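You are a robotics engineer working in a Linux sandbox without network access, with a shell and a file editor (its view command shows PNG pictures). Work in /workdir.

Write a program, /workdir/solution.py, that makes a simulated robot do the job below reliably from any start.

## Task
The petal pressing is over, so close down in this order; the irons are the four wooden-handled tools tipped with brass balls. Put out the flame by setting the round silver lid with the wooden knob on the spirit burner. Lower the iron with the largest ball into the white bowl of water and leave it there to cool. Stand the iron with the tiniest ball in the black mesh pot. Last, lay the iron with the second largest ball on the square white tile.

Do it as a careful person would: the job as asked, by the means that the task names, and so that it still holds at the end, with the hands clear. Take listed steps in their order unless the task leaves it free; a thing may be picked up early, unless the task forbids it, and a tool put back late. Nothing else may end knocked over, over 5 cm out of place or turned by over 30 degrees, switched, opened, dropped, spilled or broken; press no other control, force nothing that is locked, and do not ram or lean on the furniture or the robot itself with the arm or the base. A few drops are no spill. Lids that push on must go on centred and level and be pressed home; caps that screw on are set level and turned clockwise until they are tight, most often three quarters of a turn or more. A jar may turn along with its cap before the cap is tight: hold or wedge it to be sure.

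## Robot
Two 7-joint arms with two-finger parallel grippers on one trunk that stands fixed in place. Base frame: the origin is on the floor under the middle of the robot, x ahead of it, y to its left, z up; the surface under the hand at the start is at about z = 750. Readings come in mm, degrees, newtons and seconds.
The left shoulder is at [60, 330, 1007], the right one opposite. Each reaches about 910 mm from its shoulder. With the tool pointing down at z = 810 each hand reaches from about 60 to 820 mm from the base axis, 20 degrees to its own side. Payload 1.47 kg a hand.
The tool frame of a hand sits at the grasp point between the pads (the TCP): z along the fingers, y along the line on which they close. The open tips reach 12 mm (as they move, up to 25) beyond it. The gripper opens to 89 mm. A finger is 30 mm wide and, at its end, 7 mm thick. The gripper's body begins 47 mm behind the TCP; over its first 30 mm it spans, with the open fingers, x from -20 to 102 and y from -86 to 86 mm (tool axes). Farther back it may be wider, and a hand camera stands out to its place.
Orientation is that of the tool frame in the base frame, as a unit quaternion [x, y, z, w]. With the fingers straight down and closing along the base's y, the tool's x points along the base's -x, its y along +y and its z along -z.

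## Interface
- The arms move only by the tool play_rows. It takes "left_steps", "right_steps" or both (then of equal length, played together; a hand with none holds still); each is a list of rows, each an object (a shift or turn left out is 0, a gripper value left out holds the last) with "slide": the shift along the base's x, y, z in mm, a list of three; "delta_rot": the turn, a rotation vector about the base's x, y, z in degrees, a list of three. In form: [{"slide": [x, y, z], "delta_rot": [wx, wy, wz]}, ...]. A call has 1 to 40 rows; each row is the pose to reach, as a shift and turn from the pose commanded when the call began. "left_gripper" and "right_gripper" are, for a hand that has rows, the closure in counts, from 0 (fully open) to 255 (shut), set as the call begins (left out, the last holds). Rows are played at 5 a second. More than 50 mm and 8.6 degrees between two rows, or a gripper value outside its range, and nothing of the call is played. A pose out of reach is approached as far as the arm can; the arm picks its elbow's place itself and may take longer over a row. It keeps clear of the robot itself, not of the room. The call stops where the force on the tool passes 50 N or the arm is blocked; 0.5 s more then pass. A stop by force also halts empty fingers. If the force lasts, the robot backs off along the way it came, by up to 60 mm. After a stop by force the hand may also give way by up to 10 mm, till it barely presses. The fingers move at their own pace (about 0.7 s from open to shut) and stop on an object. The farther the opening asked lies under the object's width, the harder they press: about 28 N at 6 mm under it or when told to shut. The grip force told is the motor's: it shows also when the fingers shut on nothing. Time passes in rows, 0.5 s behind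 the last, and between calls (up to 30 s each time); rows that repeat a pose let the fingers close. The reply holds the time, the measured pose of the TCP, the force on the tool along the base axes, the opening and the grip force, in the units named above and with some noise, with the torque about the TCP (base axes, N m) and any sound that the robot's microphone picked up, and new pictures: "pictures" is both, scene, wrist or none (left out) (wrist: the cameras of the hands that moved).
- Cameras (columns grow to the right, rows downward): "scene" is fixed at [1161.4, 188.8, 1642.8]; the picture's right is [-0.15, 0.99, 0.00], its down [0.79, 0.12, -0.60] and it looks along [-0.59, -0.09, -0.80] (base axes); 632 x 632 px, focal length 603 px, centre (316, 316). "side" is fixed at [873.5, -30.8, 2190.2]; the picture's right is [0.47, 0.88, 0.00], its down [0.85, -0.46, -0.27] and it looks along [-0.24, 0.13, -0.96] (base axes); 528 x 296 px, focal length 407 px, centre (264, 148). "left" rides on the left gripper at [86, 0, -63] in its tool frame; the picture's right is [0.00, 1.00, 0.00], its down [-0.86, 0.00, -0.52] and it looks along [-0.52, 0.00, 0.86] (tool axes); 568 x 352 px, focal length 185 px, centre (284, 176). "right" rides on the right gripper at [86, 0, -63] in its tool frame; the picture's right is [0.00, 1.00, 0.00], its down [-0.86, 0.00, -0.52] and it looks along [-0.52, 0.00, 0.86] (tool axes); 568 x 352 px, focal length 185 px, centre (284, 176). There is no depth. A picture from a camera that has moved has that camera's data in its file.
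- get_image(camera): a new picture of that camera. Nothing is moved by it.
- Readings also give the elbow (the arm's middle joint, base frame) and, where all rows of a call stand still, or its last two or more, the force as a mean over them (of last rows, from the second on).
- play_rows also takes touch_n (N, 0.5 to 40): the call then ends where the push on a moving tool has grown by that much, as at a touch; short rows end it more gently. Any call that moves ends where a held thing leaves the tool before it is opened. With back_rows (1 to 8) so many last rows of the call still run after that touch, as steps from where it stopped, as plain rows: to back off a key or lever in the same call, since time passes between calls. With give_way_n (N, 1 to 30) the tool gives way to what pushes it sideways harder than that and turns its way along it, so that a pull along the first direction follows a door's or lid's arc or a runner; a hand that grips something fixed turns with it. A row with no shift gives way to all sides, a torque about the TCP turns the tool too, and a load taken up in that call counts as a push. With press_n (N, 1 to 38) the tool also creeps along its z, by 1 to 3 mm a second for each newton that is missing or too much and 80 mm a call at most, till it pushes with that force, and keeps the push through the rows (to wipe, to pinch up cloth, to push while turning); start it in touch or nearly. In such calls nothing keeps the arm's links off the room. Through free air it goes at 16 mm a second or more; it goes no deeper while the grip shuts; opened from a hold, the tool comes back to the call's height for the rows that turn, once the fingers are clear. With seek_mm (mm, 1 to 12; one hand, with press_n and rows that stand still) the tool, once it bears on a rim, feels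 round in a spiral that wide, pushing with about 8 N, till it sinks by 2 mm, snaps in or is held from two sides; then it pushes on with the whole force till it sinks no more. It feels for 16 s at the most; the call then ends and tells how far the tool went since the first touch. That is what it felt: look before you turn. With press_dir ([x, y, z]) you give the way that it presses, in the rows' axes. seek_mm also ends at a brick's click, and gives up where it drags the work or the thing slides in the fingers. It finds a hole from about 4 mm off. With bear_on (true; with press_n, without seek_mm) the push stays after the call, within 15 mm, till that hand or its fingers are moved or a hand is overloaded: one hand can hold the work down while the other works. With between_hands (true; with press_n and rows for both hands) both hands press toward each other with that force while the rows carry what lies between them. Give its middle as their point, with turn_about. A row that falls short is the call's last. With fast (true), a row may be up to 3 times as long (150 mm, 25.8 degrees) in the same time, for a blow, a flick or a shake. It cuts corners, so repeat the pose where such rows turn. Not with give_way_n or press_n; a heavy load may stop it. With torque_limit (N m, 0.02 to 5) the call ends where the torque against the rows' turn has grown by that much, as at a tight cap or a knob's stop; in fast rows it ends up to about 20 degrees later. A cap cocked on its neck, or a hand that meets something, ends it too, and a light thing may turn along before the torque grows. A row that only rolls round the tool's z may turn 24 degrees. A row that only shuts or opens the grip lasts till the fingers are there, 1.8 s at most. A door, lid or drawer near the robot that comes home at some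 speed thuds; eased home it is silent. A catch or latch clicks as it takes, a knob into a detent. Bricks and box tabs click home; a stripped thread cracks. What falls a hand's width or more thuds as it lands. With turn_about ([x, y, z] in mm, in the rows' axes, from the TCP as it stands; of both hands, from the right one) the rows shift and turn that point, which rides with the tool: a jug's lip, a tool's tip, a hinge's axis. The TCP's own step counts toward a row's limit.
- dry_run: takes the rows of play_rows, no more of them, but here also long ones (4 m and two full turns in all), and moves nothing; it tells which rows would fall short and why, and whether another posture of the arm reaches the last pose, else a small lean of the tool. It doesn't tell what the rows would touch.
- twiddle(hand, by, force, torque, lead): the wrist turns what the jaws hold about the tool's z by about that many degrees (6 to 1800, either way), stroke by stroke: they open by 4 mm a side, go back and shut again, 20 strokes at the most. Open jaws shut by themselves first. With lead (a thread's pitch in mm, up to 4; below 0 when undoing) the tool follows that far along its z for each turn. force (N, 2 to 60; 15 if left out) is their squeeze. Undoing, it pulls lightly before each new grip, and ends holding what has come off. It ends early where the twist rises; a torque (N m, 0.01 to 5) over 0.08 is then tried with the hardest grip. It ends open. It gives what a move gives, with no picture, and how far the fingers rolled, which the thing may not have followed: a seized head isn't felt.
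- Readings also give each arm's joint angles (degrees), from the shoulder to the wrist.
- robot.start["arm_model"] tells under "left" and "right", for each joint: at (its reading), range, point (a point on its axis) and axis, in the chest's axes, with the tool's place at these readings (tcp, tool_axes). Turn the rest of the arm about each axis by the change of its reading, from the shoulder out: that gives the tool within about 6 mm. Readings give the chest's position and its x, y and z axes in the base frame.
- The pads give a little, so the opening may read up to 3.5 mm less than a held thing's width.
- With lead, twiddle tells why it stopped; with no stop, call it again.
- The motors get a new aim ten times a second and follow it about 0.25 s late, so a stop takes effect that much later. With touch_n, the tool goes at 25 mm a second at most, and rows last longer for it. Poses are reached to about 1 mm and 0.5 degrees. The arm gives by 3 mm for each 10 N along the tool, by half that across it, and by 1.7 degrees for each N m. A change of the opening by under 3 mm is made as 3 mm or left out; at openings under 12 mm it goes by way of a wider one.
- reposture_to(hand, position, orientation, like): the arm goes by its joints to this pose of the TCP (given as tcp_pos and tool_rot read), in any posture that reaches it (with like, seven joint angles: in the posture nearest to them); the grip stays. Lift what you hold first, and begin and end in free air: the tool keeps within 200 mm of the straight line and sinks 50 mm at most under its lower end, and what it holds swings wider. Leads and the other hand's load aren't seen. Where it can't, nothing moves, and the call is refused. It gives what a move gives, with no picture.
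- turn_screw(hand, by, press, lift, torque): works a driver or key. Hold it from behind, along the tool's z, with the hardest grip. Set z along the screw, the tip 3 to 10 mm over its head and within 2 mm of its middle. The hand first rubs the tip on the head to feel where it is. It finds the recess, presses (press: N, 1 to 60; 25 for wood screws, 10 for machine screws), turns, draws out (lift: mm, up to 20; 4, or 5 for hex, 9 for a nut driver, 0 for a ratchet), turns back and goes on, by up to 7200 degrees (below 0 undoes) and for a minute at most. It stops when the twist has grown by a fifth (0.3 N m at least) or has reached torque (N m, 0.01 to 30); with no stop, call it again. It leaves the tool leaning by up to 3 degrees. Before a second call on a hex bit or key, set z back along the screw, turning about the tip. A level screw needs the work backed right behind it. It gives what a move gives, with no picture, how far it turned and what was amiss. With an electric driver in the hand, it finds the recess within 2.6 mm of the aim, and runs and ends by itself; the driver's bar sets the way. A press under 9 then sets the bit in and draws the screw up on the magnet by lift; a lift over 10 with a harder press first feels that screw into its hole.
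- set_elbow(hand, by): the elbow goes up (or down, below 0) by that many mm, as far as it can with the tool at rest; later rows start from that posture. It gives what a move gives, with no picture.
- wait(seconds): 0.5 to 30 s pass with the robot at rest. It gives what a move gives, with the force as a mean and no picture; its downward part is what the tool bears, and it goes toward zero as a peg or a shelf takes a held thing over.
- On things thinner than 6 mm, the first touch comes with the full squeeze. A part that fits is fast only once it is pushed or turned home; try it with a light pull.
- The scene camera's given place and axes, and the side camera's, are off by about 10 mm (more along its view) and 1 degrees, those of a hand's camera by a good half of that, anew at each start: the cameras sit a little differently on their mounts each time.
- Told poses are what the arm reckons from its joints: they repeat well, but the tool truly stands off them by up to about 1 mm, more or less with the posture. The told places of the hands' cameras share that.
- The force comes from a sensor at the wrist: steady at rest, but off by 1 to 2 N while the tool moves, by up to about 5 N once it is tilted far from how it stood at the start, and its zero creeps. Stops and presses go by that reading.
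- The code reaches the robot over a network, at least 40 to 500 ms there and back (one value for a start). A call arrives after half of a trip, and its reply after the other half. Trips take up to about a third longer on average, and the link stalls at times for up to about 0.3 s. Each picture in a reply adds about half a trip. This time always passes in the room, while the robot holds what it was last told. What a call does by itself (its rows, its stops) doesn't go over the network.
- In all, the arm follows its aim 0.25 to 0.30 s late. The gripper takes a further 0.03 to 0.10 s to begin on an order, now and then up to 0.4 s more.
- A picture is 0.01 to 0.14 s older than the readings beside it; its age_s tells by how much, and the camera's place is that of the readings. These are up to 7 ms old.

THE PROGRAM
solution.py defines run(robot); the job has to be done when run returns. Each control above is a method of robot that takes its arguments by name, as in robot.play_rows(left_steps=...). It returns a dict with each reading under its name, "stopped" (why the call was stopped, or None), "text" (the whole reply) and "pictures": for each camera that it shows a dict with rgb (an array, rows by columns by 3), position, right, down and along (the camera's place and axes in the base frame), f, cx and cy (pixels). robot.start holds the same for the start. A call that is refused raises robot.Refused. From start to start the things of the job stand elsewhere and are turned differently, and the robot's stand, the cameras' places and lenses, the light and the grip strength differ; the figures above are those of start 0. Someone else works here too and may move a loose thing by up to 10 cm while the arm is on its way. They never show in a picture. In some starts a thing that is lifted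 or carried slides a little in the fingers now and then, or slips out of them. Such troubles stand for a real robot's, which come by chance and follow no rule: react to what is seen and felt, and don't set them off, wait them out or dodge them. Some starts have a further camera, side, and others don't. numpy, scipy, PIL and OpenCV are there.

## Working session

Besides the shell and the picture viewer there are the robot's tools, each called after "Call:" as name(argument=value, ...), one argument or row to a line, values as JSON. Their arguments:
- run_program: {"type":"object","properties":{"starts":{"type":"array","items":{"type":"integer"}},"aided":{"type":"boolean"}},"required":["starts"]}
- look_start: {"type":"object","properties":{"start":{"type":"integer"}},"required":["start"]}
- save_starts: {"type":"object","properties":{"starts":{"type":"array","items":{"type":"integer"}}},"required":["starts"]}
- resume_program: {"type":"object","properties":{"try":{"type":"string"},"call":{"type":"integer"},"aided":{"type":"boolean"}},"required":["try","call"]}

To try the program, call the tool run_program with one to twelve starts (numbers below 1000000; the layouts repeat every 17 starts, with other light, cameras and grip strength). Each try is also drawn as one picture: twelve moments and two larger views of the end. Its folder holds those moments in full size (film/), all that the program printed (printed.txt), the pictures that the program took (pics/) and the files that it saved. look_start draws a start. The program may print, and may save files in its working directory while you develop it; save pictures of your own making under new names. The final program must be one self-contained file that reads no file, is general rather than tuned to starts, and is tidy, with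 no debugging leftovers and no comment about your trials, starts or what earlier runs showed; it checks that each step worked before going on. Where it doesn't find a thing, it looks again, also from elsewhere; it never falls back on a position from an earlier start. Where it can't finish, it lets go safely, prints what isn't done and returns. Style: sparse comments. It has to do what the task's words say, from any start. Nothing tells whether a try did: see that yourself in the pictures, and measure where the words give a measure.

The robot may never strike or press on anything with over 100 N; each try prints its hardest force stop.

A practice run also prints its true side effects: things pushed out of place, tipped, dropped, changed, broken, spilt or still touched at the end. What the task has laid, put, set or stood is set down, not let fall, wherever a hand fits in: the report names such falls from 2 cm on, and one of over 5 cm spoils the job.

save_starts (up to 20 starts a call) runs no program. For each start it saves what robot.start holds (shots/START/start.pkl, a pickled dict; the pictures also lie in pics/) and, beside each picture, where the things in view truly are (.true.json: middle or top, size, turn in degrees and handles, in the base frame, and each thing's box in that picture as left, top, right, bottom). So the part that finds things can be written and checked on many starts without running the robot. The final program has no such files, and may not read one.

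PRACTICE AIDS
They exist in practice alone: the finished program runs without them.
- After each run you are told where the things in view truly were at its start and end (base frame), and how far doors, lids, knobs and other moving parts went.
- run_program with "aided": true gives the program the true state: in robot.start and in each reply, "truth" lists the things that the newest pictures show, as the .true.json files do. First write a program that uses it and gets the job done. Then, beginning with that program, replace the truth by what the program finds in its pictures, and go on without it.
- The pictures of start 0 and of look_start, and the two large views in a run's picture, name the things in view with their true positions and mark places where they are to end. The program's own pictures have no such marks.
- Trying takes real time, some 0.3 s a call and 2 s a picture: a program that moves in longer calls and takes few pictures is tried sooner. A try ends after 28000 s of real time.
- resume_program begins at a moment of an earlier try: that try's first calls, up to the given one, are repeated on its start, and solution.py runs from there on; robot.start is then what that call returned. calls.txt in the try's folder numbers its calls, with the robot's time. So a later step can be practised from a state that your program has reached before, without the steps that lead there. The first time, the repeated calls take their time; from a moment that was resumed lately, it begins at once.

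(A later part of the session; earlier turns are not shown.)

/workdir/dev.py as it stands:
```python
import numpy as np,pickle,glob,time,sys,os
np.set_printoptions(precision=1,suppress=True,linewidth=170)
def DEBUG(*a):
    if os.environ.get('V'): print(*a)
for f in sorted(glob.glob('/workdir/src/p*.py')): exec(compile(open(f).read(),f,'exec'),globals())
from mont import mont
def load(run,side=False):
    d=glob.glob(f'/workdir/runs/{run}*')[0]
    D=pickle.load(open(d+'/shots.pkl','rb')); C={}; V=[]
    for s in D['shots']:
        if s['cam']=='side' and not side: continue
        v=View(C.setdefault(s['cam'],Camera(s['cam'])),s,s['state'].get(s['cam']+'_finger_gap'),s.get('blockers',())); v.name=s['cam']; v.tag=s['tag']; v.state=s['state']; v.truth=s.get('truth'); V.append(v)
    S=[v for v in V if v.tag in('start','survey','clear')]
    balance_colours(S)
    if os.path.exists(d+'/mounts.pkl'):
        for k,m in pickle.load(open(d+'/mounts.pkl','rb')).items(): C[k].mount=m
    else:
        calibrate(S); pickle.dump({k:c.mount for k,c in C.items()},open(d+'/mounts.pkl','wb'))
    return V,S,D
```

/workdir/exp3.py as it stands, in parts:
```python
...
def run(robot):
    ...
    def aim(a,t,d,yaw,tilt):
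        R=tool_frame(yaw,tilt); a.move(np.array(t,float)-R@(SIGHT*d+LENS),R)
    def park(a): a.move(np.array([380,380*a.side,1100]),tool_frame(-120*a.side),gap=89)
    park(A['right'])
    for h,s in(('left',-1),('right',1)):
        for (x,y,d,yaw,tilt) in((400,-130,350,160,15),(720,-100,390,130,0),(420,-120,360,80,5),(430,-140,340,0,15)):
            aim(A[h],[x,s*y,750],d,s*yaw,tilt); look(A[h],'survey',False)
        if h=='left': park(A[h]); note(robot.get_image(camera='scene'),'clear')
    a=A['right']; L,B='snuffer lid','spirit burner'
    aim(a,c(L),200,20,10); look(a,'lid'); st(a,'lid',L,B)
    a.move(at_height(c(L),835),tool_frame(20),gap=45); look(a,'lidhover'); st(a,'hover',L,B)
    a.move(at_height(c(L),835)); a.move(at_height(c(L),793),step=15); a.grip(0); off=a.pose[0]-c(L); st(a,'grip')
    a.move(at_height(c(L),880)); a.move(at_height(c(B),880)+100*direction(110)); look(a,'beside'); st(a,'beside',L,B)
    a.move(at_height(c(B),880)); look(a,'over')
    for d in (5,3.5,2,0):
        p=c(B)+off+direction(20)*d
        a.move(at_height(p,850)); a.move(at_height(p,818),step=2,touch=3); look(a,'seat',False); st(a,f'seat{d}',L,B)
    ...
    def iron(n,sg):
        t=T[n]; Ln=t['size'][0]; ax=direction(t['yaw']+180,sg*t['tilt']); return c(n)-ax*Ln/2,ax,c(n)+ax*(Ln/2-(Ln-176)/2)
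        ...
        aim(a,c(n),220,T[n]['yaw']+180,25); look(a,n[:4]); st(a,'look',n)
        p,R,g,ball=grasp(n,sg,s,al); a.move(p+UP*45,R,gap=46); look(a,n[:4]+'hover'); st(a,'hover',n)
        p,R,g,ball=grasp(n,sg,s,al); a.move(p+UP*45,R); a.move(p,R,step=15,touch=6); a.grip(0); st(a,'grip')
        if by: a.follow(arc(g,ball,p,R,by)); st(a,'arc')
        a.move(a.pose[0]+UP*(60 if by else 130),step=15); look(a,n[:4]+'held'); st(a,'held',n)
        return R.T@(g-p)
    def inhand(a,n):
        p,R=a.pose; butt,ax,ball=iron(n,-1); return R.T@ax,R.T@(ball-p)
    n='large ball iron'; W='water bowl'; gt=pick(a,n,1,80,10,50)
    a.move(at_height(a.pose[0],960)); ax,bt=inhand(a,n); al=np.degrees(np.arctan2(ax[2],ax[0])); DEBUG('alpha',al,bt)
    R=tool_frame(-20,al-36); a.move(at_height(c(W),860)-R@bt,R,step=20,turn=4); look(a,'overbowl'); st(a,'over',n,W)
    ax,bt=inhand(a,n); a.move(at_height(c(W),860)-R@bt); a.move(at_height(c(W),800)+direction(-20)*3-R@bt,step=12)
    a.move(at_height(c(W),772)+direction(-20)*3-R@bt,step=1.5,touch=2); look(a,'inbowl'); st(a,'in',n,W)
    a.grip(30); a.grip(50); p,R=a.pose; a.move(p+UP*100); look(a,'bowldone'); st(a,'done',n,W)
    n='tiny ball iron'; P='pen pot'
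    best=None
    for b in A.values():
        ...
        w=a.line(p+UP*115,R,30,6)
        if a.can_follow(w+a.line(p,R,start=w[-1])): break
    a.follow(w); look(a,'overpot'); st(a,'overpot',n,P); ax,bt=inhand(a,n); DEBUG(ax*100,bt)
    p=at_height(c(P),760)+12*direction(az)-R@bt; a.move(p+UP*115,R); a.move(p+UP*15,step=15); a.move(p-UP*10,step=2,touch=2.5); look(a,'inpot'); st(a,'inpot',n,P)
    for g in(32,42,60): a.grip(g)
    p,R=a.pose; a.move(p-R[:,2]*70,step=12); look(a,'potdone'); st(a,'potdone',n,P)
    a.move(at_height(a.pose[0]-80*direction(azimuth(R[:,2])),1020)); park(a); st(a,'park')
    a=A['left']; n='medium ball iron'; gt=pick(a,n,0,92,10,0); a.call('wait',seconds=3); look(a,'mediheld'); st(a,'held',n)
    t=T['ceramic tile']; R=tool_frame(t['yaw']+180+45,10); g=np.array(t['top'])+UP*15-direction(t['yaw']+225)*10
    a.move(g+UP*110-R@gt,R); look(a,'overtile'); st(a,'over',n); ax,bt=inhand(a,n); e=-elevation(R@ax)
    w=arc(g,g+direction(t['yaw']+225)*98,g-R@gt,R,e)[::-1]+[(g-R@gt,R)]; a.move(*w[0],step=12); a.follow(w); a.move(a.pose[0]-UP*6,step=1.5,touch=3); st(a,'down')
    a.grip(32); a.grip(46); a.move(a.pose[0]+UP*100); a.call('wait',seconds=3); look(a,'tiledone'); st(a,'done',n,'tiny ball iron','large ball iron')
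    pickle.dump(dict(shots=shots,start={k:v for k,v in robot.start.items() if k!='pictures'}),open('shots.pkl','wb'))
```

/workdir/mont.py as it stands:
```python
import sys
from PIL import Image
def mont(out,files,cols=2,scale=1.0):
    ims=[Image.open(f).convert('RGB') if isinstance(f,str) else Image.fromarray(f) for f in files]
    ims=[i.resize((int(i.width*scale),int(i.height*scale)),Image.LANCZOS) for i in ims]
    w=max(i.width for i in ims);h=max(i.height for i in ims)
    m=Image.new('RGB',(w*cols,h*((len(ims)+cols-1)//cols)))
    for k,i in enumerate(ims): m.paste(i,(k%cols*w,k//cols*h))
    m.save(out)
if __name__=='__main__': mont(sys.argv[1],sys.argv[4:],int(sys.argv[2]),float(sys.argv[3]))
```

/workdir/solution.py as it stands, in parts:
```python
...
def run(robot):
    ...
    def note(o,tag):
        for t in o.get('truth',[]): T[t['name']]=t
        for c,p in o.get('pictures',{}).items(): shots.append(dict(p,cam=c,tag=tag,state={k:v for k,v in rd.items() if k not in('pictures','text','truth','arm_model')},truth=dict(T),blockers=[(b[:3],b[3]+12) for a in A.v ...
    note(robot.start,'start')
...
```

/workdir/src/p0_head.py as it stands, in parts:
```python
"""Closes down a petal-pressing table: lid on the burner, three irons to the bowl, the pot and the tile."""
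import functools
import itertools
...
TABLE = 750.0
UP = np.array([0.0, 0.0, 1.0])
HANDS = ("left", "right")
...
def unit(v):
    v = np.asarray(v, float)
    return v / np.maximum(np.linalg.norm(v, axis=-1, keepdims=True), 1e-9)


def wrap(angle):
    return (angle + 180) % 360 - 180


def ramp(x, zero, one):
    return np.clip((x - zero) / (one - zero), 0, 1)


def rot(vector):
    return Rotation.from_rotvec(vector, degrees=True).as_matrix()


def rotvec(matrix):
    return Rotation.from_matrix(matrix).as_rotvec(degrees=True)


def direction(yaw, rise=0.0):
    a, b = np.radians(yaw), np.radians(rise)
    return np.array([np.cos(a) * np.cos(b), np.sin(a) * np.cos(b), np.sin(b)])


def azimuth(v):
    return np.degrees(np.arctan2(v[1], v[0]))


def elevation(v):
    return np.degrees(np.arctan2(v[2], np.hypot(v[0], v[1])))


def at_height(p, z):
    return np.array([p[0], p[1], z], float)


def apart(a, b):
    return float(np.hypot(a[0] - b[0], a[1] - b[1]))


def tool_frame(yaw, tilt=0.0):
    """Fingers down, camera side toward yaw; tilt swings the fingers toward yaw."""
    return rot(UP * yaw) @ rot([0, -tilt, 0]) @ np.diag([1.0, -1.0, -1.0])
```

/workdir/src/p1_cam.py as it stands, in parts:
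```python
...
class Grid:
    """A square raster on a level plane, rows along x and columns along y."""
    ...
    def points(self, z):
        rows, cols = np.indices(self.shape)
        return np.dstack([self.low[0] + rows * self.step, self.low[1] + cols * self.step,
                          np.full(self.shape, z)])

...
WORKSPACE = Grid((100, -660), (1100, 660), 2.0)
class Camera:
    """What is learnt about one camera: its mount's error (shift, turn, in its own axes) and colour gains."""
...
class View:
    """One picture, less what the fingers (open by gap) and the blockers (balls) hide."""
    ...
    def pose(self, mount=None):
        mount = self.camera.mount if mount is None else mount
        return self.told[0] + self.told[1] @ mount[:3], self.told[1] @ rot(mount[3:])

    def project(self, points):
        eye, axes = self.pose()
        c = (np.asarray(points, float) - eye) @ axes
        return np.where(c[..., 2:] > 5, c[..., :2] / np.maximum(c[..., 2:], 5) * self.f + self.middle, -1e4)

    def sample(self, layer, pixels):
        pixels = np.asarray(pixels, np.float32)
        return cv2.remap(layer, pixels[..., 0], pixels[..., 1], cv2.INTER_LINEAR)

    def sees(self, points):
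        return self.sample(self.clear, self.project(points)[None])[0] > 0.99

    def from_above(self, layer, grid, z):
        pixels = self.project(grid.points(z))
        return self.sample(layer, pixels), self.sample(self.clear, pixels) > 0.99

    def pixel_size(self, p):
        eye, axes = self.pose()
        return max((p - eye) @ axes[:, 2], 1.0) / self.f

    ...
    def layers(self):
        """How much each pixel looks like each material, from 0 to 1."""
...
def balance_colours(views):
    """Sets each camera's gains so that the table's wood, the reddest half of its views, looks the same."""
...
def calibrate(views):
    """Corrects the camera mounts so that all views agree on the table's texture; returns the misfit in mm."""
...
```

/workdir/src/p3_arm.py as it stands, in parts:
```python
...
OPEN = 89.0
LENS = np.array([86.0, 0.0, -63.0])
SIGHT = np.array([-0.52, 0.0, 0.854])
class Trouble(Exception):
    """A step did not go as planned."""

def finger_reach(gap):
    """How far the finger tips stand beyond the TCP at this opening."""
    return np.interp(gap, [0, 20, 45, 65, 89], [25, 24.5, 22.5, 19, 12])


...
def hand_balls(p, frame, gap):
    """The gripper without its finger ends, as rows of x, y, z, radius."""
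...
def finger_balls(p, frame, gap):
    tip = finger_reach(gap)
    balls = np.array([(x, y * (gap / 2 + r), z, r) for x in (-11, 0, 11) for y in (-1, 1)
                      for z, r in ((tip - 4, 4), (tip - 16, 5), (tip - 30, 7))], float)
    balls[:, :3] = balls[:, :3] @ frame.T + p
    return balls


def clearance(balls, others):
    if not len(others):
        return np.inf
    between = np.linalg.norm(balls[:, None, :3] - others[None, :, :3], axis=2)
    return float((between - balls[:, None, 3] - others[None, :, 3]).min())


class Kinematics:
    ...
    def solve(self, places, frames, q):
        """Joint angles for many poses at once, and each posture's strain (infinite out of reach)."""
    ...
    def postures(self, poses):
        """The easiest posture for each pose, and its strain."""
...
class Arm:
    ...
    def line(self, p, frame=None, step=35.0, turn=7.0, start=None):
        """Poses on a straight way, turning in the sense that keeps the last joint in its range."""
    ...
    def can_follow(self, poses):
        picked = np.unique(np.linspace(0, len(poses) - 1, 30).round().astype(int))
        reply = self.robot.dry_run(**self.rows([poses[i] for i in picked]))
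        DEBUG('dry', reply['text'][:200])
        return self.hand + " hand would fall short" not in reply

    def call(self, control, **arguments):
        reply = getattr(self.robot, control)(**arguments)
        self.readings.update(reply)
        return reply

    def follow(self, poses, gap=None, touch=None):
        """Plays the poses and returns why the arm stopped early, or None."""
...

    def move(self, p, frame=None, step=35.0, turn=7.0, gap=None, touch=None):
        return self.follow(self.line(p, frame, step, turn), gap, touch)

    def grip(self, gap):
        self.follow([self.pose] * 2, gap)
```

```bash
cd /workdir; cat > src/p2_things.py <<'E'
# ---------------------------------------------------------------- things

def circle(radius, n=24):
    turn = np.arange(n) * 2 * np.pi / n
    return radius * np.column_stack([np.cos(turn), np.sin(turn)])


def circles(*radii):
    return np.vstack([circle(r) for r in radii])


def lattice(along, across):
    return np.array(list(itertools.product(along, across)), float)


def ring(centre, radius, axis=UP, n=36, first=(1.0, 0.0, 0.0)):
    """Points and outward normals of a circle round the axis."""
    b = unit(np.cross(axis, first))
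    normals = circle(1, n) @ np.array([np.cross(b, axis), b])
    return centre + radius * normals, normals


def ball_outline(centre, radius, eye, first=(0.6, 0.8, 0.0), n=20):
    return ring(centre, radius, unit(centre - eye), n, first)


def pile(centre, radius, low, high):
    """Balls that cover an upright cylinder."""
    size = 14
    spots = np.vstack([circle(radius - size, 12), [[0, 0]]]) + centre[:2]
    heights = np.linspace(low + size, high - size, int((high - low) / 20) + 1)
    return np.array([(*spot, z, size + 2) for spot in spots for z in heights])


class Thing:
    """A shape with its pose x, of which x[:3] is its place.

    outline(eye) lists its edges as (layer inside, points, outward normals).
    probes() lists what lies round its place, seen from above, as (layer, present, height, offsets).
    """
    turns = (0,)
    any_edge = 0.0

    def __init__(self, x):
        self.x = np.array(x, float)
        self.support = self.seen = 0.0

    @property
    def place(self):
        return self.x[:3]

    @classmethod
    def at(cls, spot, turn):
        return cls(at_height(spot, cls.level))


class Iron(Thing):
    """x: the place of the handle's neck, yaw and rise toward the ball, the ball's radius."""
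    level, turns = TABLE + 15, range(0, 360, 3)
    spread = (20, 20, 6, 10, 4, 3)
    NECK, SHAFT_END = 100.0, 176.0
    PROFILE = np.array([(12, 13), (20, 14.3), (28, 14.6), (40, 14.2), (55, 12.5), (68, 10.8), (74, 10.4),
                        (82, 11.3), (90, 12.8), (96, 13), (102, 11.5)])

    @classmethod
    def at(cls, spot, turn):
        return cls([*spot[:2], cls.level, turn, 0, 10])

    @classmethod
    def along(cls, place, axis, radius):
        return cls([*place, azimuth(axis), elevation(axis), radius])

    @property
    def axis(self):
        return direction(*self.x[3:5])

    @property
    def radius(self):
        return self.x[5]

    @property
    def ball(self):
        return self.station(self.SHAFT_END + self.radius)

    def station(self, from_butt):
        return self.place + np.multiply.outer(np.asarray(from_butt) - self.NECK, self.axis)

    def moved(self, shift, turn):
        return Iron.along(shift + turn @ self.place, turn @ self.axis, self.radius)

    def balls(self):
        stations = np.array([13, 30, 50, 72, 95, 112, 135, 158, self.SHAFT_END + self.radius])
        return np.column_stack([self.station(stations), [13, 14.6, 13, 11, 13, 8, 3, 3, self.radius]])

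    def outline(self, eye):
        axis, stations = self.axis, np.linspace(16, 100, 13)
        centres, radii = self.station(stations), np.interp(stations, *self.PROFILE.T)[:, None]
        side = unit(np.cross(axis, centres - eye))
        butt = ball_outline(self.station(13), 13, eye, -axis)
        ball = ball_outline(self.ball, self.radius, eye, -axis)
        return [("wood", np.vstack([centres + radii * side, centres - radii * side]), np.vstack([side, -side])),
                ("wood", *(part[np.arange(-4, 5)] for part in butt)),
                ("wood", *(part[3:-2] for part in ball))]

    @staticmethod
    def probes():
        return [("wood", 1, 0, lattice(range(-92, 1, 13), (-6, 0, 6))),
                ("wood", 0, 0, lattice(range(-90, 60, 20), (-22, 22))),
                ("wood", 0, 0, np.vstack([lattice((-108, 13), (-5, 0, 5)), lattice((25, 45, 65), (-10, 10))])),
                ("wood", 1, 0, lattice((35, 55, 72, 78, 81, 84), (0,)))]


class Lid(Thing):
    """x: the middle of the knob, and the slopes of the lid's axis."""
    level, spread, any_edge = TABLE + 28.3, (20, 20, 6, 0.05, 0.05), 0.45
    KNOB, KNOB_HEIGHT, RADIUS = 9.7, 28.3, 34.0
    RIM = (32.5, 16.5)

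    @classmethod
    def at(cls, spot, turn):
        return cls([*spot[:2], cls.level, 0, 0])

    @property
    def axis(self):
        return unit([*self.x[3:], 1])

    @property
    def mouth(self):
        return self.place - self.KNOB_HEIGHT * self.axis

    def moved(self, shift, turn):
        axis = turn @ self.axis
        return Lid([*(shift + turn @ self.place), *(axis[:2] / axis[2])])

    def balls(self):
        rim = ring(self.mouth + 7 * self.axis, self.RADIUS - 7, self.axis, 12)[0]
        return np.vstack([np.column_stack([rim, np.full(12, 8)]), [*self.place, self.KNOB]])

    def outline(self, eye):
        return [("wood", *ball_outline(self.place, self.KNOB, eye, n=28)),
                ("grey", *ring(self.place - self.RIM[1] * self.axis, self.RIM[0], self.axis))]

    @staticmethod
    def probes():
        return [("wood", 1, 0, circles(3, 7)), ("wood", 0, 0, circles(17)),
                ("grey", 1, -16, circles(24, 29)), ("wood", 0, -16, circles(28, 38))]


class Burner(Thing):
    """x: the middle of the ring of blue flames at its top."""
    level, spread = TABLE + 44, (20, 20, 4)
    FLAMES = 27.0

    def balls(self):
        return pile(self.place, 40, TABLE, self.place[2] + 2)

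    def outline(self, eye):
        points, normals = ring(self.place, self.FLAMES, n=48)
        return [("blue", points, normals)]

    @staticmethod
    def probes():
        return [("blue", 1, 0, circles(22, 25)), ("blue", 0, 0, circles(32, 38)), ("grey", 1, 0, circles(33))]


class Bowl(Thing):
    """x: the middle of the rim."""
    level, spread, any_edge = TABLE + 55, (20, 20, 1.5), 0.45
    RADIUS, DEPTH = 57.0, 48.5

    def balls(self):
        return pile(self.place, self.RADIUS + 2, TABLE, self.place[2] + 2)

    def outline(self, eye):
        return [("pale", *ring(self.place, self.RADIUS, n=48))]

    @staticmethod
    def probes():
        return [("pale", 1, 0, circles(10, 30, 46, 53)), ("pale", 1, 0, circles(53)), ("pale", 0, 0, circles(63))]


class Pot(Thing):
    """x: the middle of the rim."""
    level, spread = TABLE + 97, (20, 20, 1.5)
    RADIUS, DEPTH = 39.5, 93.0

    def balls(self):
        return pile(self.place, self.RADIUS + 1, TABLE, self.place[2] + 2)

    def outline(self, eye):
        return [("black", *ring(self.place, self.RADIUS)),
                ("black", *ring(self.place - self.DEPTH * UP, self.RADIUS))]

    @staticmethod
    def probes():
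        return [("black", 1, -93, circles(10, 24, 35)), ("grey", 0, -93, circles(48)),
                ("black", 1, 0, circles(38)), ("black", 0, 0, circles(46))]


class Tile(Thing):
    """x: the middle of its top, and its yaw."""
    level, turns, spread = TABLE + 8, range(0, 90, 3), (20, 20, 1, 10)
    HALF = 98.0

    @classmethod
    def at(cls, spot, turn):
        return cls([*spot[:2], cls.level, turn])

    def balls(self):
        return np.zeros((0, 4))

    def outline(self, eye):
        normals = np.repeat([direction(self.x[3] + 90 * i) for i in range(4)], 10, axis=0)
        along = np.tile(np.linspace(-85, 85, 10), 4)[:, None] * np.cross(UP, normals)
        return [("pale", self.place + self.HALF * normals + along, normals)]

    @staticmethod
    def probes():
        def border(half):
            side = lattice(np.linspace(-90, 90, 7), (-half, half))
            return np.vstack([side, side[:, ::-1]])
        return [("pale", 1, 0, circles(30, 85)), ("pale", 1, 0, border(92)), ("pale", 0, 0, border(108))]


# ---------------------------------------------------------------- finding things

def edges_near(view, thing, reach):
    """For each outline point: the best edge across it, its normal, how clear it is, and whether it is in view."""
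    scale = view.pixel_size(thing.place)
    span = float(np.clip(reach / scale, 2, 20))
    steps = np.arange(-int(2 * span) - 5, int(2 * span) + 6) / 2
    found = []
    for layer, points, normals in thing.outline(view.pose()[0]):
        pixels = view.project(points)
        across = unit(view.project(points + 0.5 * normals) - pixels)
        lines = pixels[:, None] + steps[:, None] * across[:, None]
        inside, colour = view.sample(view.layers[layer], lines), view.sample(view.rgb, lines) * view.camera.gains
        change = np.linalg.norm(ndimage.gaussian_filter1d(colour, 1.2, axis=1, order=1), axis=2)[:, 4:-4]
        clarity = np.maximum(inside[:, 1:-7] - inside[:, 8:], thing.any_edge * ramp(change, 3, 12))
        offsets = steps[4:-4]
        best = (clarity * np.sqrt(change) * np.exp(-0.5 * (offsets / span) ** 2)).argmax(1)
        near = (np.abs(offsets - offsets[best, None]) <= 1) * change ** 3 + 1e-9
        offset = (near * offsets).sum(1) / near.sum(1)
        seen = view.sample(view.clear, pixels[:, None] + np.array([[-2], [2]]) * across[:, None]).min(1) > 0.99
        found.append((pixels + offset[:, None] * across, across, clarity[np.arange(len(best)), best] * seen, seen))
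    return [np.concatenate(part) for part in zip(*found)]


def fit(thing, views, reaches=(8, 4, 2.5), spread=None):
    """Moves the thing's outline onto the edges in the views. support is the share of it that is borne out."""
    kind, guess = type(thing), thing.x
    spread = np.array(kind.spread if spread is None else spread, float)

    def misses(x):
        parts = []
        for view, (targets, across, _, _) in zip(views, edges):
            points = np.vstack([part[1] for part in kind(x).outline(view.pose()[0])])
            parts.append(((view.project(points) - targets) * across).sum(1))
        return np.concatenate(parts)

    def residuals(x):
        return np.concatenate([misses(x) * weight, (x - guess) / spread])

    for reach in reaches:
        edges = [edges_near(view, thing, reach) for view in views]
        clarity, seen = (np.concatenate([edge[i] for edge in edges]) for i in (2, 3))
        scale = np.concatenate([np.full(len(e[2]), view.pixel_size(thing.place)) for view, e in zip(views, edges)])
        x = thing.x
        for tolerance in (reach, reach / 2, reach / 4):
            weight = ramp(clarity, 0.15, 0.7) / (1 + (misses(x) / np.maximum(tolerance / scale, 1)) ** 2)
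            base = residuals(x)
            slopes = np.column_stack([(residuals(x + 0.01 * d) - base) / 0.01 for d in np.diag(spread)])
            x = x - spread * np.linalg.lstsq(slopes, base, rcond=None)[0]
        thing = kind(x)
    agrees = (clarity > 0.3) & (np.abs(misses(thing.x)) < np.maximum(1.2, 1.5 / scale))
    thing.seen = seen.sum() * len(views) / len(seen)
    thing.support = agrees.sum() / max(seen.sum(), 1) if thing.seen > 0.3 else 0.0
    return thing


def candidates(kind, views, grid, count):
    """The best places and turns for a kind of thing in the views, merged from above."""
    @functools.cache
    def merged(layer, height):
        total, weights = np.zeros(grid.shape), np.zeros(grid.shape)
        for view in views:
            top, seen = view.from_above(view.layers[layer], grid, kind.level + height)
            total += top * seen
            weights += seen
        return (total + 0.005) / (weights + 0.01)

    def agreement(probe, cells, turn):
        layer, present, height, offsets = probe
        shifts = np.round(offsets @ rot(UP * turn)[:2, :2].T / grid.step).astype(int)
        rows, cols = np.clip(cells[:, None] + shifts, 0, np.array(grid.shape) - 1).transpose(2, 0, 1)
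        share = merged(layer, height)[rows, cols].mean(1)
        return share if present else 1 - share

    probes = kind.probes()
    cells = np.indices(grid.shape).reshape(2, -1).T
    first = agreement(("wood", 1, 0, circle(4, 6)) if kind is Iron else (*probes[0][:3], probes[0][3][::3]), cells, 0)
    unseen = np.abs(first - 0.5) < 1e-6
    cells = cells[(first > kind.least) & ~unseen]
    if not len(cells):
        return []
    scores = np.array([np.prod([agreement(probe, cells, turn) for probe in probes], axis=0) for turn in kind.turns])
    turns, scores, found = np.array(kind.turns)[scores.argmax(0)], scores.max(0), []
    while len(found) < count and scores.max() > 0.05:
        i = scores.argmax()
        found.append(kind.at(grid.place(*cells[i], 0), turns[i]))
        found[-1].score = scores[i]
        scores[np.linalg.norm(cells - cells[i], axis=1) * grid.step < 22] = 0
    return found


def size_ball(iron, views):
    """The iron with the ball radius that best divides brass from its surroundings."""
    def contrast(radius):
        trial, total = Iron([*iron.x[:5], radius]), 0.0
        for view in views:
            _, points, normals = trial.outline(view.pose()[0])[-1]
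            inner, outer = (view.sample(view.layers["wood"], view.project(points + d * normals)[None])[0]
                            for d in (-2, 3))
            total += ((inner - outer) * view.sees(points)).sum() / view.pixel_size(trial.ball)
        return total
    return Iron([*iron.x[:5], max(np.arange(3.0, 26.0), key=contrast)])


def find(kind, views, grid=WORKSPACE):
    """All things of a kind that the views bear out, the best first."""
    found = []
    for guess in candidates(kind, views, grid, 7 if kind is Iron else 3):
        near = [view for view in views if view.sees(ring(guess.place, 40)[0]).any()]
        near = sorted(near, key=lambda view: np.linalg.norm(view.pose()[0] - guess.place) / view.f)[:6]
        if near:
            score = guess.score
            if kind is Iron:
                guess = size_ball(fit(size_ball(guess, near), near, (6,)), near)
            found.append(fit(guess, near))
            found[-1].score = score
    return found


E
python3 - <<'E'
s=open('/workdir/src/p2_things.py').read()
s=s.replace("    any_edge = 0.0\n","    any_edge = 0.0\n    least = 0.55\n").replace("    FLAMES = 27.0\n","    least, FLAMES = 0.15, 27.0\n").replace("    HALF = 98.0\n","    least, HALF = 0.75, 98.0\n")
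open('/workdir/src/p2_things.py','w').write(s)
s=open('/workdir/src/p1_cam.py').read()
s=s.replace('''        rows, cols = np.indices(self.shape)
        return np.dstack([self.low[0] + rows * self.step, self.low[1] + cols * self.step,
                          np.full(self.shape, z)])''','''        spots = np.indices(self.shape).transpose(1, 2, 0) * self.step + self.low
        return np.dstack([spots, np.full(self.shape, z)])''')
open('/workdir/src/p1_cam.py','w').write(s)
E
cat > t7.py <<'E'
from dev import *
for run in sys.argv[1:]:
    V,S,D=load(run); T=S[-1].truth
    for kind,n in((Iron,'ball iron'),(Lid,'lid'),(Burner,'burner'),(Bowl,'bowl'),(Pot,'pot'),(Tile,'tile')):
        t=time.time(); F=find(kind,S); print(kind.__name__,round(time.time()-t,1),[(t.get('top',t.get('centre')),t['yaw']) for k,t in T.items() if n in k])
        for f in F: print('    ',f.x,round(f.score,2),round(f.support,2),round(f.seen,1),f.station(88+f.radius) if kind is Iron else '')
E
python3 t7.py 003
```

```text
Iron 3.3 [([254.0, -41.0, 770.0], 127.0), ([237.0, 261.0, 763.0], 89.0), ([290.0, 252.0, 764.0], 91.0), ([511.0, -146.0, 763.0], 95.0)]
     [289.6 255.4 765.  270.5  -0.3  13. ] 0.65 0.99 5.3 [289.6 254.4 765. ]
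     [236.1 256.5 763.7 268.8  -1.1   4.9] 0.62 0.97 4.3 [236.3 263.6 763.8]
     [ 511.  -148.2  762.3  275.    -2.6    9.7] 0.61 0.95 5.5 [ 510.8 -145.9  762.4]
     [249.1 -35.4 769.4 307.1   2.7  19.1] 0.53 0.93 6.0 [253.4 -41.1 769.7]
     [289.7 251.  764.5  90.8  -0.4  14.6] 0.27 0.47 5.6 [289.6 253.6 764.5]
     [289.5 273.4 762.8 272.    1.5   0.8] 0.27 0.52 5.3 [289.1 284.6 762.5]
     [ 295.4 -102.2  762.4  125.2    3.4   13.8] 0.25 0.28 5.7 [ 294.4 -100.7  762.5]
Lid 1.3 [([313.0, 79.0, 769.0], 90.0)]
     [312.8  78.7 782.2  -0.   -0. ] 0.88 0.84 6.0 
     [ 304.3 -100.   774.9    0.    -0.1] 0.3 0.46 6.0 
     [ 300.9 -117.7  779.7   -0.     0. ] 0.27 0.45 6.0 
Burner 0.6 [([369.0, -142.0, 776.0], 110.0)]
     [ 369.  -142.5  797.8] 0.34 0.49 5.4 
     [ 139.2 -459.9  794.1] 0.29 0.21 1.4 
     [ 103.4 -457.1  794.1] 0.27 0.13 0.6 
Bowl 0.7 [([462.0, 34.0, 778.0], 90.0)]
     [463.6  33.6 807.8] 0.67 0.77 5.5 
     [ 352.7 -289.   804.3] 0.27 0.3 5.0 
     [ 264.7 -288.2  804.9] 0.26 0.06 5.0 
Pot 1.1 [([758.0, -9.0, 799.0], 25.0)]
     [759.   -9.8 849.9] 0.36 0.56 5.4 
     [777.6 -36.9 845.8] 0.12 0.15 5.7 
     [755.7 -18.8 848. ] 0.1 0.23 5.4 
Tile 0.9 [([438.0, 234.0, 758.0], 90.0)]
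     [438.8 232.5 760.4  -0.4] 0.97 0.65 5.6 
     [462.4 232.4 759.   88. ] 0.48 0.27 5.5 
     [419.4 232.6 759.2  -1.6] 0.47 0.28 5.6 
```

```bash
cd /workdir; cat >> dev.py <<'E'
def overlay(v,th,size=None,k=160,reach=2.5,extra=()):
    size=size or {Iron:125,Lid:50,Burner:50,Bowl:75,Pot:90,Tile:150}[type(th)]
    c=th.place-(UP*45 if type(th) is Pot else 0); p=v.project(c); h=size/v.pixel_size(c)
    M=np.array([[k/h,0,k-p[0]*k/h],[0,k/h,k-p[1]*k/h]]); im=cv2.warpAffine(v.rgb*(.6+.4*v.clear[...,None]),M,(2*k,2*k),flags=cv2.INTER_CUBIC).clip(0,255).astype(np.uint8)
    def dot(q,col): q=M@np.append(q,1); cv2.circle(im,(int(round(q[0])),int(round(q[1]))),1,col,-1)
    for t in (th,*extra):
        for g in t.outline(v.pose()[0]):
            for q in v.project(g[1]): dot(q,(0,255,0))
    e=edges_near(v,th,reach)
    for q,cl in zip(e[0],e[2]):
        if cl>.3: dot(q,(255,0,255))
    return im
E
cat > t8.py <<'E'
from dev import *
V,S,D=load('003'); T=S[-1].truth
ims=[]
for kind,n in((Lid,'snuffer lid'),(Burner,'spirit burner'),(Bowl,'water bowl'),(Pot,'pen pot'),(Tile,'ceramic tile')):
    th=kind.at(T[n].get('top',T[n].get('centre')),T[n]['yaw']); print(n); out=[]
    vs=[v for v in V if edges_near(v,th,3)[3].mean()>.9]
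    for v in vs:
        e=edges_near(v,th,3); O=th.outline(v.pose()[0]); P=np.vstack([o[1] for o in O]); N=np.vstack([o[2] for o in O]); g=np.concatenate([[i]*len(o[1]) for i,o in enumerate(O)])
        sc=((v.project(P+N)-v.project(P))*e[1]).sum(1); r=((e[0]-v.project(P))*e[1]).sum(1)/sc; dz=((v.project(P+UP)-v.project(P))*e[1]).sum(1)/sc
        out.append(np.c_[g,r,dz,N[:,:2],np.full(len(g),v.pixel_size(th.place))][e[2]>.4])
    out=np.vstack(out)
    for g in np.unique(out[:,0]):
        o=out[out[:,0]==g]; print('  ',g,len(o),[(lo,round(float(np.median(o[(o[:,2]>lo)&(o[:,2]<=hi),1])),1)) for lo,hi in((-3,-.6),(-.6,-.2),(-.2,.2),(.2,.6),(.6,3)) if ((o[:,2]>lo)&(o[:,2]<=hi)).any()])
    vs.sort(key=lambda v:np.linalg.norm(v.pose()[0]-th.place)/v.f)
    ims+=[overlay(v,th,k=150) for v in (vs[0],vs[len(vs)//2],[v for v in vs if v.name=='scene'][0])]
mont('v/a.png',[ims[i*3+j] for j in range(3) for i in range(5)],5,1)
E
python3 t8.py
```

```text
snuffer lid
   0.0 308 [(-3, 1.0), (-0.6, -1.0), (-0.2, 0.1), (0.2, 1.7), (0.6, 3.2)]
   1.0 396 [(-3, -0.1), (-0.6, 0.3), (-0.2, 0.6), (0.2, 1.6), (0.6, 3.1)]
spirit burner
   0.0 355 [(-3, -1.7), (-0.6, -1.2), (-0.2, 0.6), (0.2, 0.8), (0.6, 3.5)]
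water bowl
   0.0 527 [(-3, 1.5), (-0.6, 1.6), (-0.2, 1.4), (0.2, 1.4), (0.6, 1.3)]
pen pot
   0.0 128 [(-3, 1.3), (-0.6, 1.0), (-0.2, 1.4), (0.2, 0.4), (0.6, 0.7)]
   1.0 151 [(-3, -2.3), (-0.6, 0.6), (-0.2, 1.7), (0.2, 3.1), (0.6, 1.3)]
ceramic tile
   0.0 357 [(-3, 2.5), (-0.6, 2.7), (-0.2, 2.1), (0.2, 1.8), (0.6, 1.2)]
```

View /workdir/v/a.png

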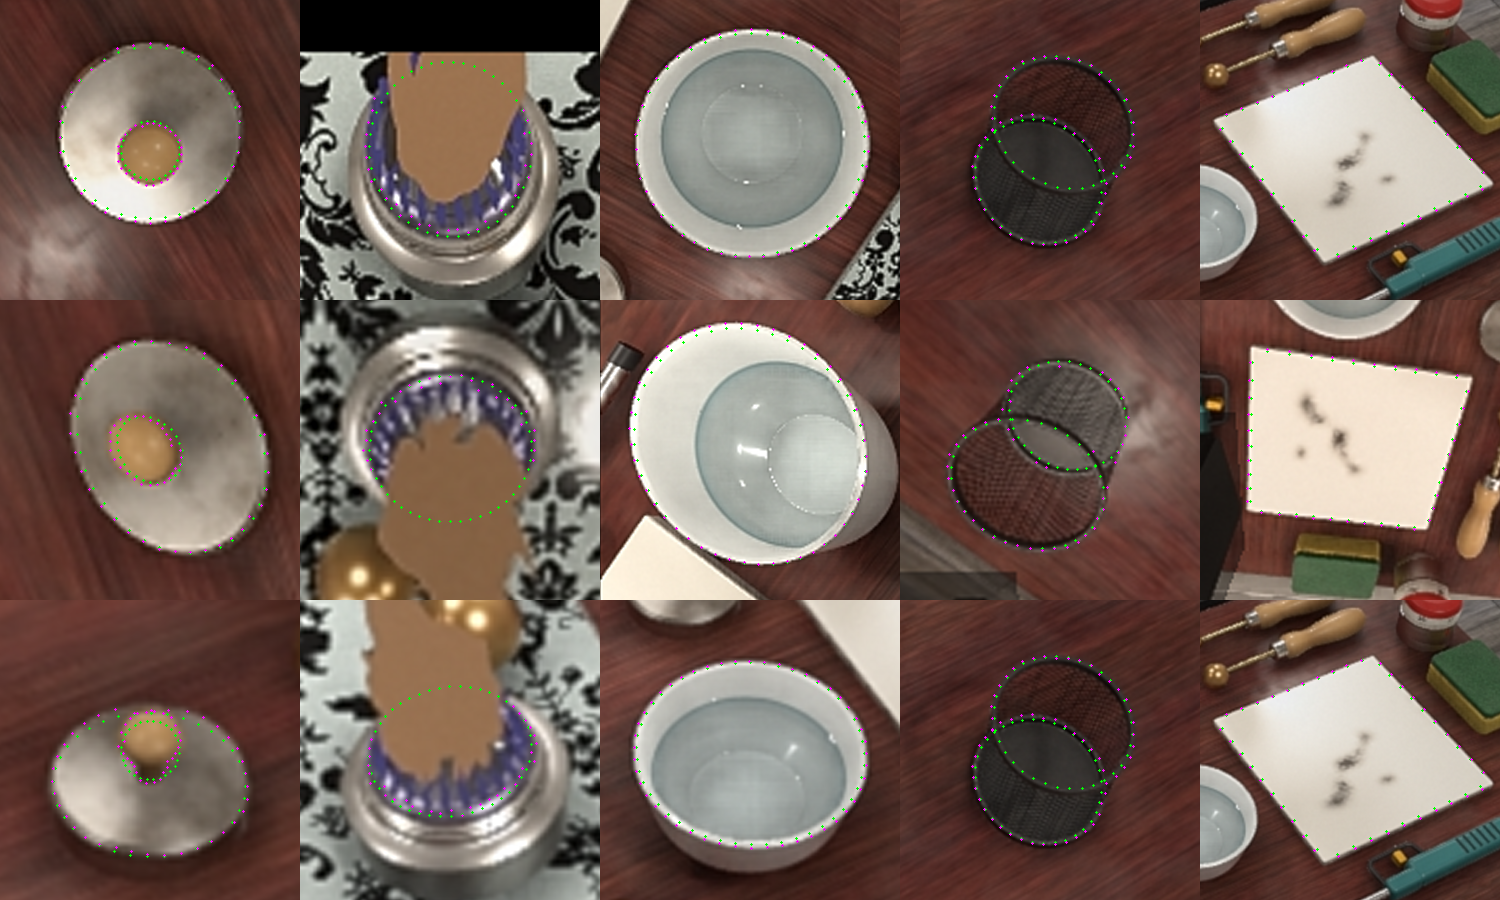

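```bash
cd /workdir; python3 - <<'E'
s=open('src/p2_things.py').read()
def R(a,b):
    global s
    assert a in s,a
    s=s.replace(a,b)
R('''def ball_outline(''','''def band_outline(centre, radius, height, eye):
    points, normals = ring(centre, radius)
    away = normals @ unit(at_height(centre - eye, 0))
    return points + np.outer(np.clip(3 * away, -1, 1) * height / 2, UP), normals


def ball_outline(''')
R('''    turns = (0,)
    any_edge = 0.0
    least = 0.55
''','''    turns = (0,)
    any_edge = 0.0  # the worth of an edge that shows in colour but not in the layer
    least = 0.55  # the agreement that the first probe needs
    enough = 0.6  # the support that a find needs
''')
R('''    NECK, SHAFT_END = 100.0, 176.0
    PROFILE = np.array([(12, 13), (20, 14.3), (28, 14.6), (40, 14.2), (55, 12.5), (68, 10.8), (74, 10.4),
                        (82, 11.3), (90, 12.8), (96, 13), (102, 11.5)])''','''    enough = 0.68
    NECK, SHAFT_END, THICKEST = 100.0, 178.5, 14.6
    PROFILE = np.array([(14, 13), (22, 14.3), (30, 14.6), (42, 14.2), (57, 12.5), (70, 10.8), (76, 10.4),
                        (84, 11.3), (92, 12.8), (98, 13), (104, 11.5)])''')
R("np.linspace(16, 100, 13)","np.linspace(18, 102, 13)")
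R("np.array([13, 30, 50, 72, 95, 112, 135, 158,","np.array([13, 30, 52, 74, 97, 114, 137, 160,")
R("lattice((-108, 13), (-5, 0, 5)), lattice((25, 45, 65)","lattice((-108, 15), (-5, 0, 5)), lattice((27, 47, 67)")
R("(35, 55, 72, 78, 81, 84)","(37, 57, 74, 80, 83, 86)")
R('''    def station(self''','''    @property
    def middle(self):
        return self.station(self.SHAFT_END / 2 + self.radius)

    def station(self''')
R('''TABLE + 28.3, (20, 20, 6, 0.05, 0.05), 0.45
    KNOB, KNOB_HEIGHT, RADIUS = 9.7, 28.3, 34.0
    RIM = (32.5, 16.5)''','''TABLE + 32, (20, 20, 6, 0.05, 0.05), 0.45
    KNOB, KNOB_HEIGHT, RADIUS, SKIRT = 10.0, 32.0, 33.2, 13.5''')
R("ring(self.place - self.RIM[1] * self.axis, self.RIM[0], self.axis)","ring(self.mouth + self.SKIRT * self.axis, self.RADIUS, self.axis)")
R('("grey", 1, -16, circles(24, 29)), ("wood", 0, -16, circles(28, 38))','("grey", 1, -18, circles(24, 29)), ("wood", 0, -18, circles(28, 38))')
R('''TABLE + 44, (20, 20, 4)
    least, FLAMES = 0.15, 27.0''','''TABLE + 47, (20, 20, 3)
    least, enough = 0.15, 0.28
    FLAMES = 27.2''')
R('''        points, normals = ring(self.place, self.FLAMES, n=48)
        return [("blue", points, normals)]''','''        return [("blue", *ring(self.place, self.FLAMES, n=48))]''')
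R("RADIUS, DEPTH = 57.0, 48.5","RADIUS, DEPTH = 58.4, 48.5")
R('''TABLE + 97, (20, 20, 1.5)
    RADIUS, DEPTH = 39.5, 93.0''','''TABLE + 97, (20, 20, 1.5)
    enough = 0.4
    RADIUS, DEPTH = 40.7, 93.0''')
R("ring(self.place - self.DEPTH * UP, self.RADIUS))]","band_outline(self.place - self.DEPTH * UP, self.RADIUS, 8, eye))]")
R("circles(38)), (\"black\", 0, 0, circles(46))","circles(39)), (\"black\", 0, 0, circles(47))")
R("    least, HALF = 0.75, 98.0","    least = 0.75\n    HALF = 100.0")
s=s[:s.index('def size_ball')]+'''def iron_contrast(places, axes, radii, views):
    """For many irons at once: how well each outline divides wood and brass from the rest."""
    stations = np.linspace(18, 102, 8)
    sides = [(s, r * t, 0, t) for s, r in zip(stations, np.interp(stations, *Iron.PROFILE.T)) for t in (-1, 1)]
    ends = [(s, t, n, 0) for s, n in ((1, -1), (109, 1)) for t in (-4, 0, 4)]
    outline = np.tile(np.array(sides + ends + [(Iron.SHAFT_END, 0, *n) for n in circle(-1, 14)[2:-1]]), (len(radii), 1, 1))
    outline[:, -11:, :2] += radii[:, None, None] * (outline[:, -11:, 2:] + (1, 0))
    total = np.zeros(len(radii))
    for view in views:
        basis = np.stack([axes, unit(np.cross(axes, places - view.pose()[0]))], 1)
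        inner, outer = (view.project(places[:, None] + (outline[..., :2] - (Iron.NECK, 0) + d * outline[..., 2:]) @ basis)
                        for d in (-2.5, 3.5))
        wood = view.layers["wood"]
        total += ((view.sample(wood, inner) - view.sample(wood, outer)) * view.sample(view.clear, outer)).sum(1)
    return total


def size_ball(iron, views):
    radii = np.arange(3.0, 26.0)
    contrast = iron_contrast(np.tile(iron.place, (len(radii), 1)), np.tile(iron.axis, (len(radii), 1)), radii, views)
    return Iron([*iron.x[:5], radii[contrast.argmax()]])


def best_iron(places, axes, radius, views):
    """Fits the likeliest of many poses of a known iron."""
    places, axes = np.array(places), np.array(axes)
    contrast, fits = iron_contrast(places, axes, np.full(len(axes), radius), views), []
    for _ in range(3):
        i = contrast.argmax()
        fits.append(fit(Iron.along(places[i], axes[i], radius), views, spread=(5, 5, 5, 8, 8, 0.1)))
        contrast[(np.linalg.norm(places - places[i], axis=1) < 8) & (axes @ axes[i] > 0.995)] = -np.inf
    return max(fits, key=lambda iron: iron.support * iron.seen)


def find(kind, views, grid=WORKSPACE):
    """All things of a kind that the views bear out, the best first."""
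    fits = []
    for guess in candidates(kind, views, grid, 7 if kind is Iron else 3):
        near = [view for view in views if view.sees(ring(guess.place, 40)[0]).any()]
        near = sorted(near, key=lambda view: np.linalg.norm(view.pose()[0] - guess.place) / view.f)[:6]
        if near:
            score = guess.score  # DEBUG
            if kind is Iron:
                guess = size_ball(fit(size_ball(guess, near), near, (6,)), near)
            fits.append(fit(guess, near))
            DEBUG('    cand', kind.__name__, fits[-1].x, round(score, 2), round(fits[-1].support, 2), round(fits[-1].seen, 2))
    found = []
    for thing in sorted(fits, key=lambda thing: -thing.support):
        if thing.support >= kind.enough and all(apart(thing.place, other.place) > 20 for other in found):
            found.append(thing)
    return found


'''
R("        found[-1].score = scores[i]\n","        found[-1].score = scores[i]  # DEBUG\n")
open('src/p2_things.py','w').write(s)
E
cat > src/p4_job.py <<'E'
# ---------------------------------------------------------------- the job

KINDS = {"lid": Lid, "burner": Burner, "bowl": Bowl, "pot": Pot, "tile": Tile}
IRONS = ("large iron", "medium iron", "small iron", "tiny iron")
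OVER_CLUTTER = TABLE + 72
HOVER = 45.0
# Where the right hand's camera looks (x, y), from how far, and the hand's yaw and tilt; mirrored for the left.
SURVEY = ((400, -130, 350, 160, 15), (720, -100, 390, 130, 0), (420, -120, 360, 80, 5), (430, -140, 340, 0, 15))
LOOKOUTS = ((420, 0, 420, 110, 20), (700, -50, 430, 140, 5), (380, -320, 400, 90, 20), (650, -350, 420, 110, 10))


def lowest(balls):
    return float((balls[:, 2] - balls[:, 3]).min())


def turn_between(a, b):
    return rot(unit(np.cross(a, b)) * np.degrees(np.arccos(np.clip(a @ b, -1, 1))))


def shifted(thing, other):
    if isinstance(thing, Iron):
        return float(np.linalg.norm(thing.station([0, 180]) - other.station([0, 180]), axis=1).max())
    return apart(thing.place, other.place)


def iron_grasp(station, tilt, iron):
    """The hand's pose on a handle, with the camera toward the ball and the finger tips clear of what is below."""
    frame = tool_frame(iron.x[3], tilt)
    floor = lowest(iron.balls()[:5])
    floor = TABLE if floor < TABLE + 3 else floor
    spot = iron.station(station)
    tips = finger_reach(26) * -frame[2, 2] + 15 * abs(frame[2, 0])
    return spot - frame[:, 2] * max((floor + 2 + tips - spot[2]) / -frame[2, 2], 9), frame


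def lid_grasp(yaw, lid):
    frame = tool_frame(yaw)
    if elevation(lid.axis) < 85:
        frame = turn_between(UP, lid.axis) @ frame
    return lid.place - 12 * frame[:, 2], frame


def arc(pose, pivot, centre, degrees):
    """The hand keeps its frame while the pivot in its fingers rises on an arc about the centre."""
    axis = unit(np.cross(UP, centre - pivot))
    return [(pose[0] + (rot(axis * angle) - np.eye(3)) @ (pivot - centre), pose[1])
            for angle in np.linspace(0, degrees, int(abs(degrees) / 4) + 2)]


class Hold:
    """A thing in a hand, as it was with the hand at one pose."""

    def __init__(self, thing, pose):
        self.thing, (self.p, self.frame) = thing, pose

    def thing_at(self, pose):
        turn = pose[1] @ self.frame.T
        return self.thing.moved(pose[0] - turn @ self.p, turn)

    def pose_for(self, point, goal, turn):
        """The hand's pose that turns the thing and brings one of its points to the goal."""
        return goal + turn @ (self.p - point), turn @ self.frame

    def pointing(self, yaw, rise):
        """The turn that points an iron this way without rolling it."""
        return tool_frame(yaw, rise) @ tool_frame(*self.thing.x[3:5]).T

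    @property
    def pivot(self):
        """The point of an iron's axis that lies between the pads."""
        pads = self.p + 14 * self.frame[:, 2]
        return self.thing.place + self.thing.axis * ((pads - self.thing.place) @ self.thing.axis)


class Job:
    def __init__(self, robot):
        self.robot = robot
        readings = dict(robot.start)
        self.arms = [Arm(robot, hand, readings) for hand in HANDS]
        self.arm = self.arms[0]
        self.cameras = {name: Camera(name) for name in ("scene", *HANDS)}
        self.things = {}
        self.burning = True
        self.carried = self.hold = None

    # ---- looking

    def view(self, name, picture, mask_fingers=True):
        gap, blockers = None, []
        for arm in self.arms:
            if arm.hand == name:
                gap = arm.gap if mask_fingers else None
            else:
                blockers += [(ball[:3], ball[3] + 8) for ball in arm.model.balls(arm.joints, arm.gap)]
                blockers += [(ball[:3], ball[3] + 5) for ball in finger_balls(*arm.pose, arm.gap)]
        return View(self.cameras[name], picture, gap, blockers)

    def look(self, names=None, mask_fingers=True):
        return [self.view(name, self.robot.get_image(camera=name)["pictures"][name], mask_fingers)
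                for name in names or ("scene", self.arm.hand)]

    def aim(self, x, y, distance, yaw, tilt):
        frame = tool_frame(yaw, tilt)
        self.travel(np.array([x, y, TABLE]) - frame @ (LENS + distance * SIGHT), frame)

    def views_from(self, spots):
        for x, y, distance, yaw, tilt in spots:
            try:
                self.aim(x, -self.arm.side * y, distance, -self.arm.side * yaw, tilt)
            except OutOfReach:
                continue
            yield self.look([self.arm.hand])[0]

    def survey(self):
        views = [self.view(name, picture) for name, picture in self.robot.start["pictures"].items()
                 if name in self.cameras]
        for spots in (SURVEY, LOOKOUTS, SURVEY):
            fresh = []
            for arm in self.arms:
                self.use(arm)
                fresh += self.look(["scene"]) + list(self.views_from(spots))
            views += fresh
            balance_colours(views)
            if calibrate(views) > 1.5:
                continue
            irons = sorted(find(Iron, fresh)[:len(IRONS)], key=lambda iron: -iron.radius)
            if len(irons) == len(IRONS):
                self.things.update(zip(IRONS, irons))
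            for name, kind in KINDS.items():
                for thing in [thing for thing in find(kind, fresh) if self.could_be(name, thing)][:1]:
                    self.things[name] = thing
            if len(self.things) == len(KINDS) + len(IRONS):
                return
        raise Trouble("not found: " + ", ".join(name for name in (*KINDS, *IRONS) if name not in self.things))

    def could_be(self, name, thing):
        irons = {other: self.things[other] for other in IRONS if other in self.things}
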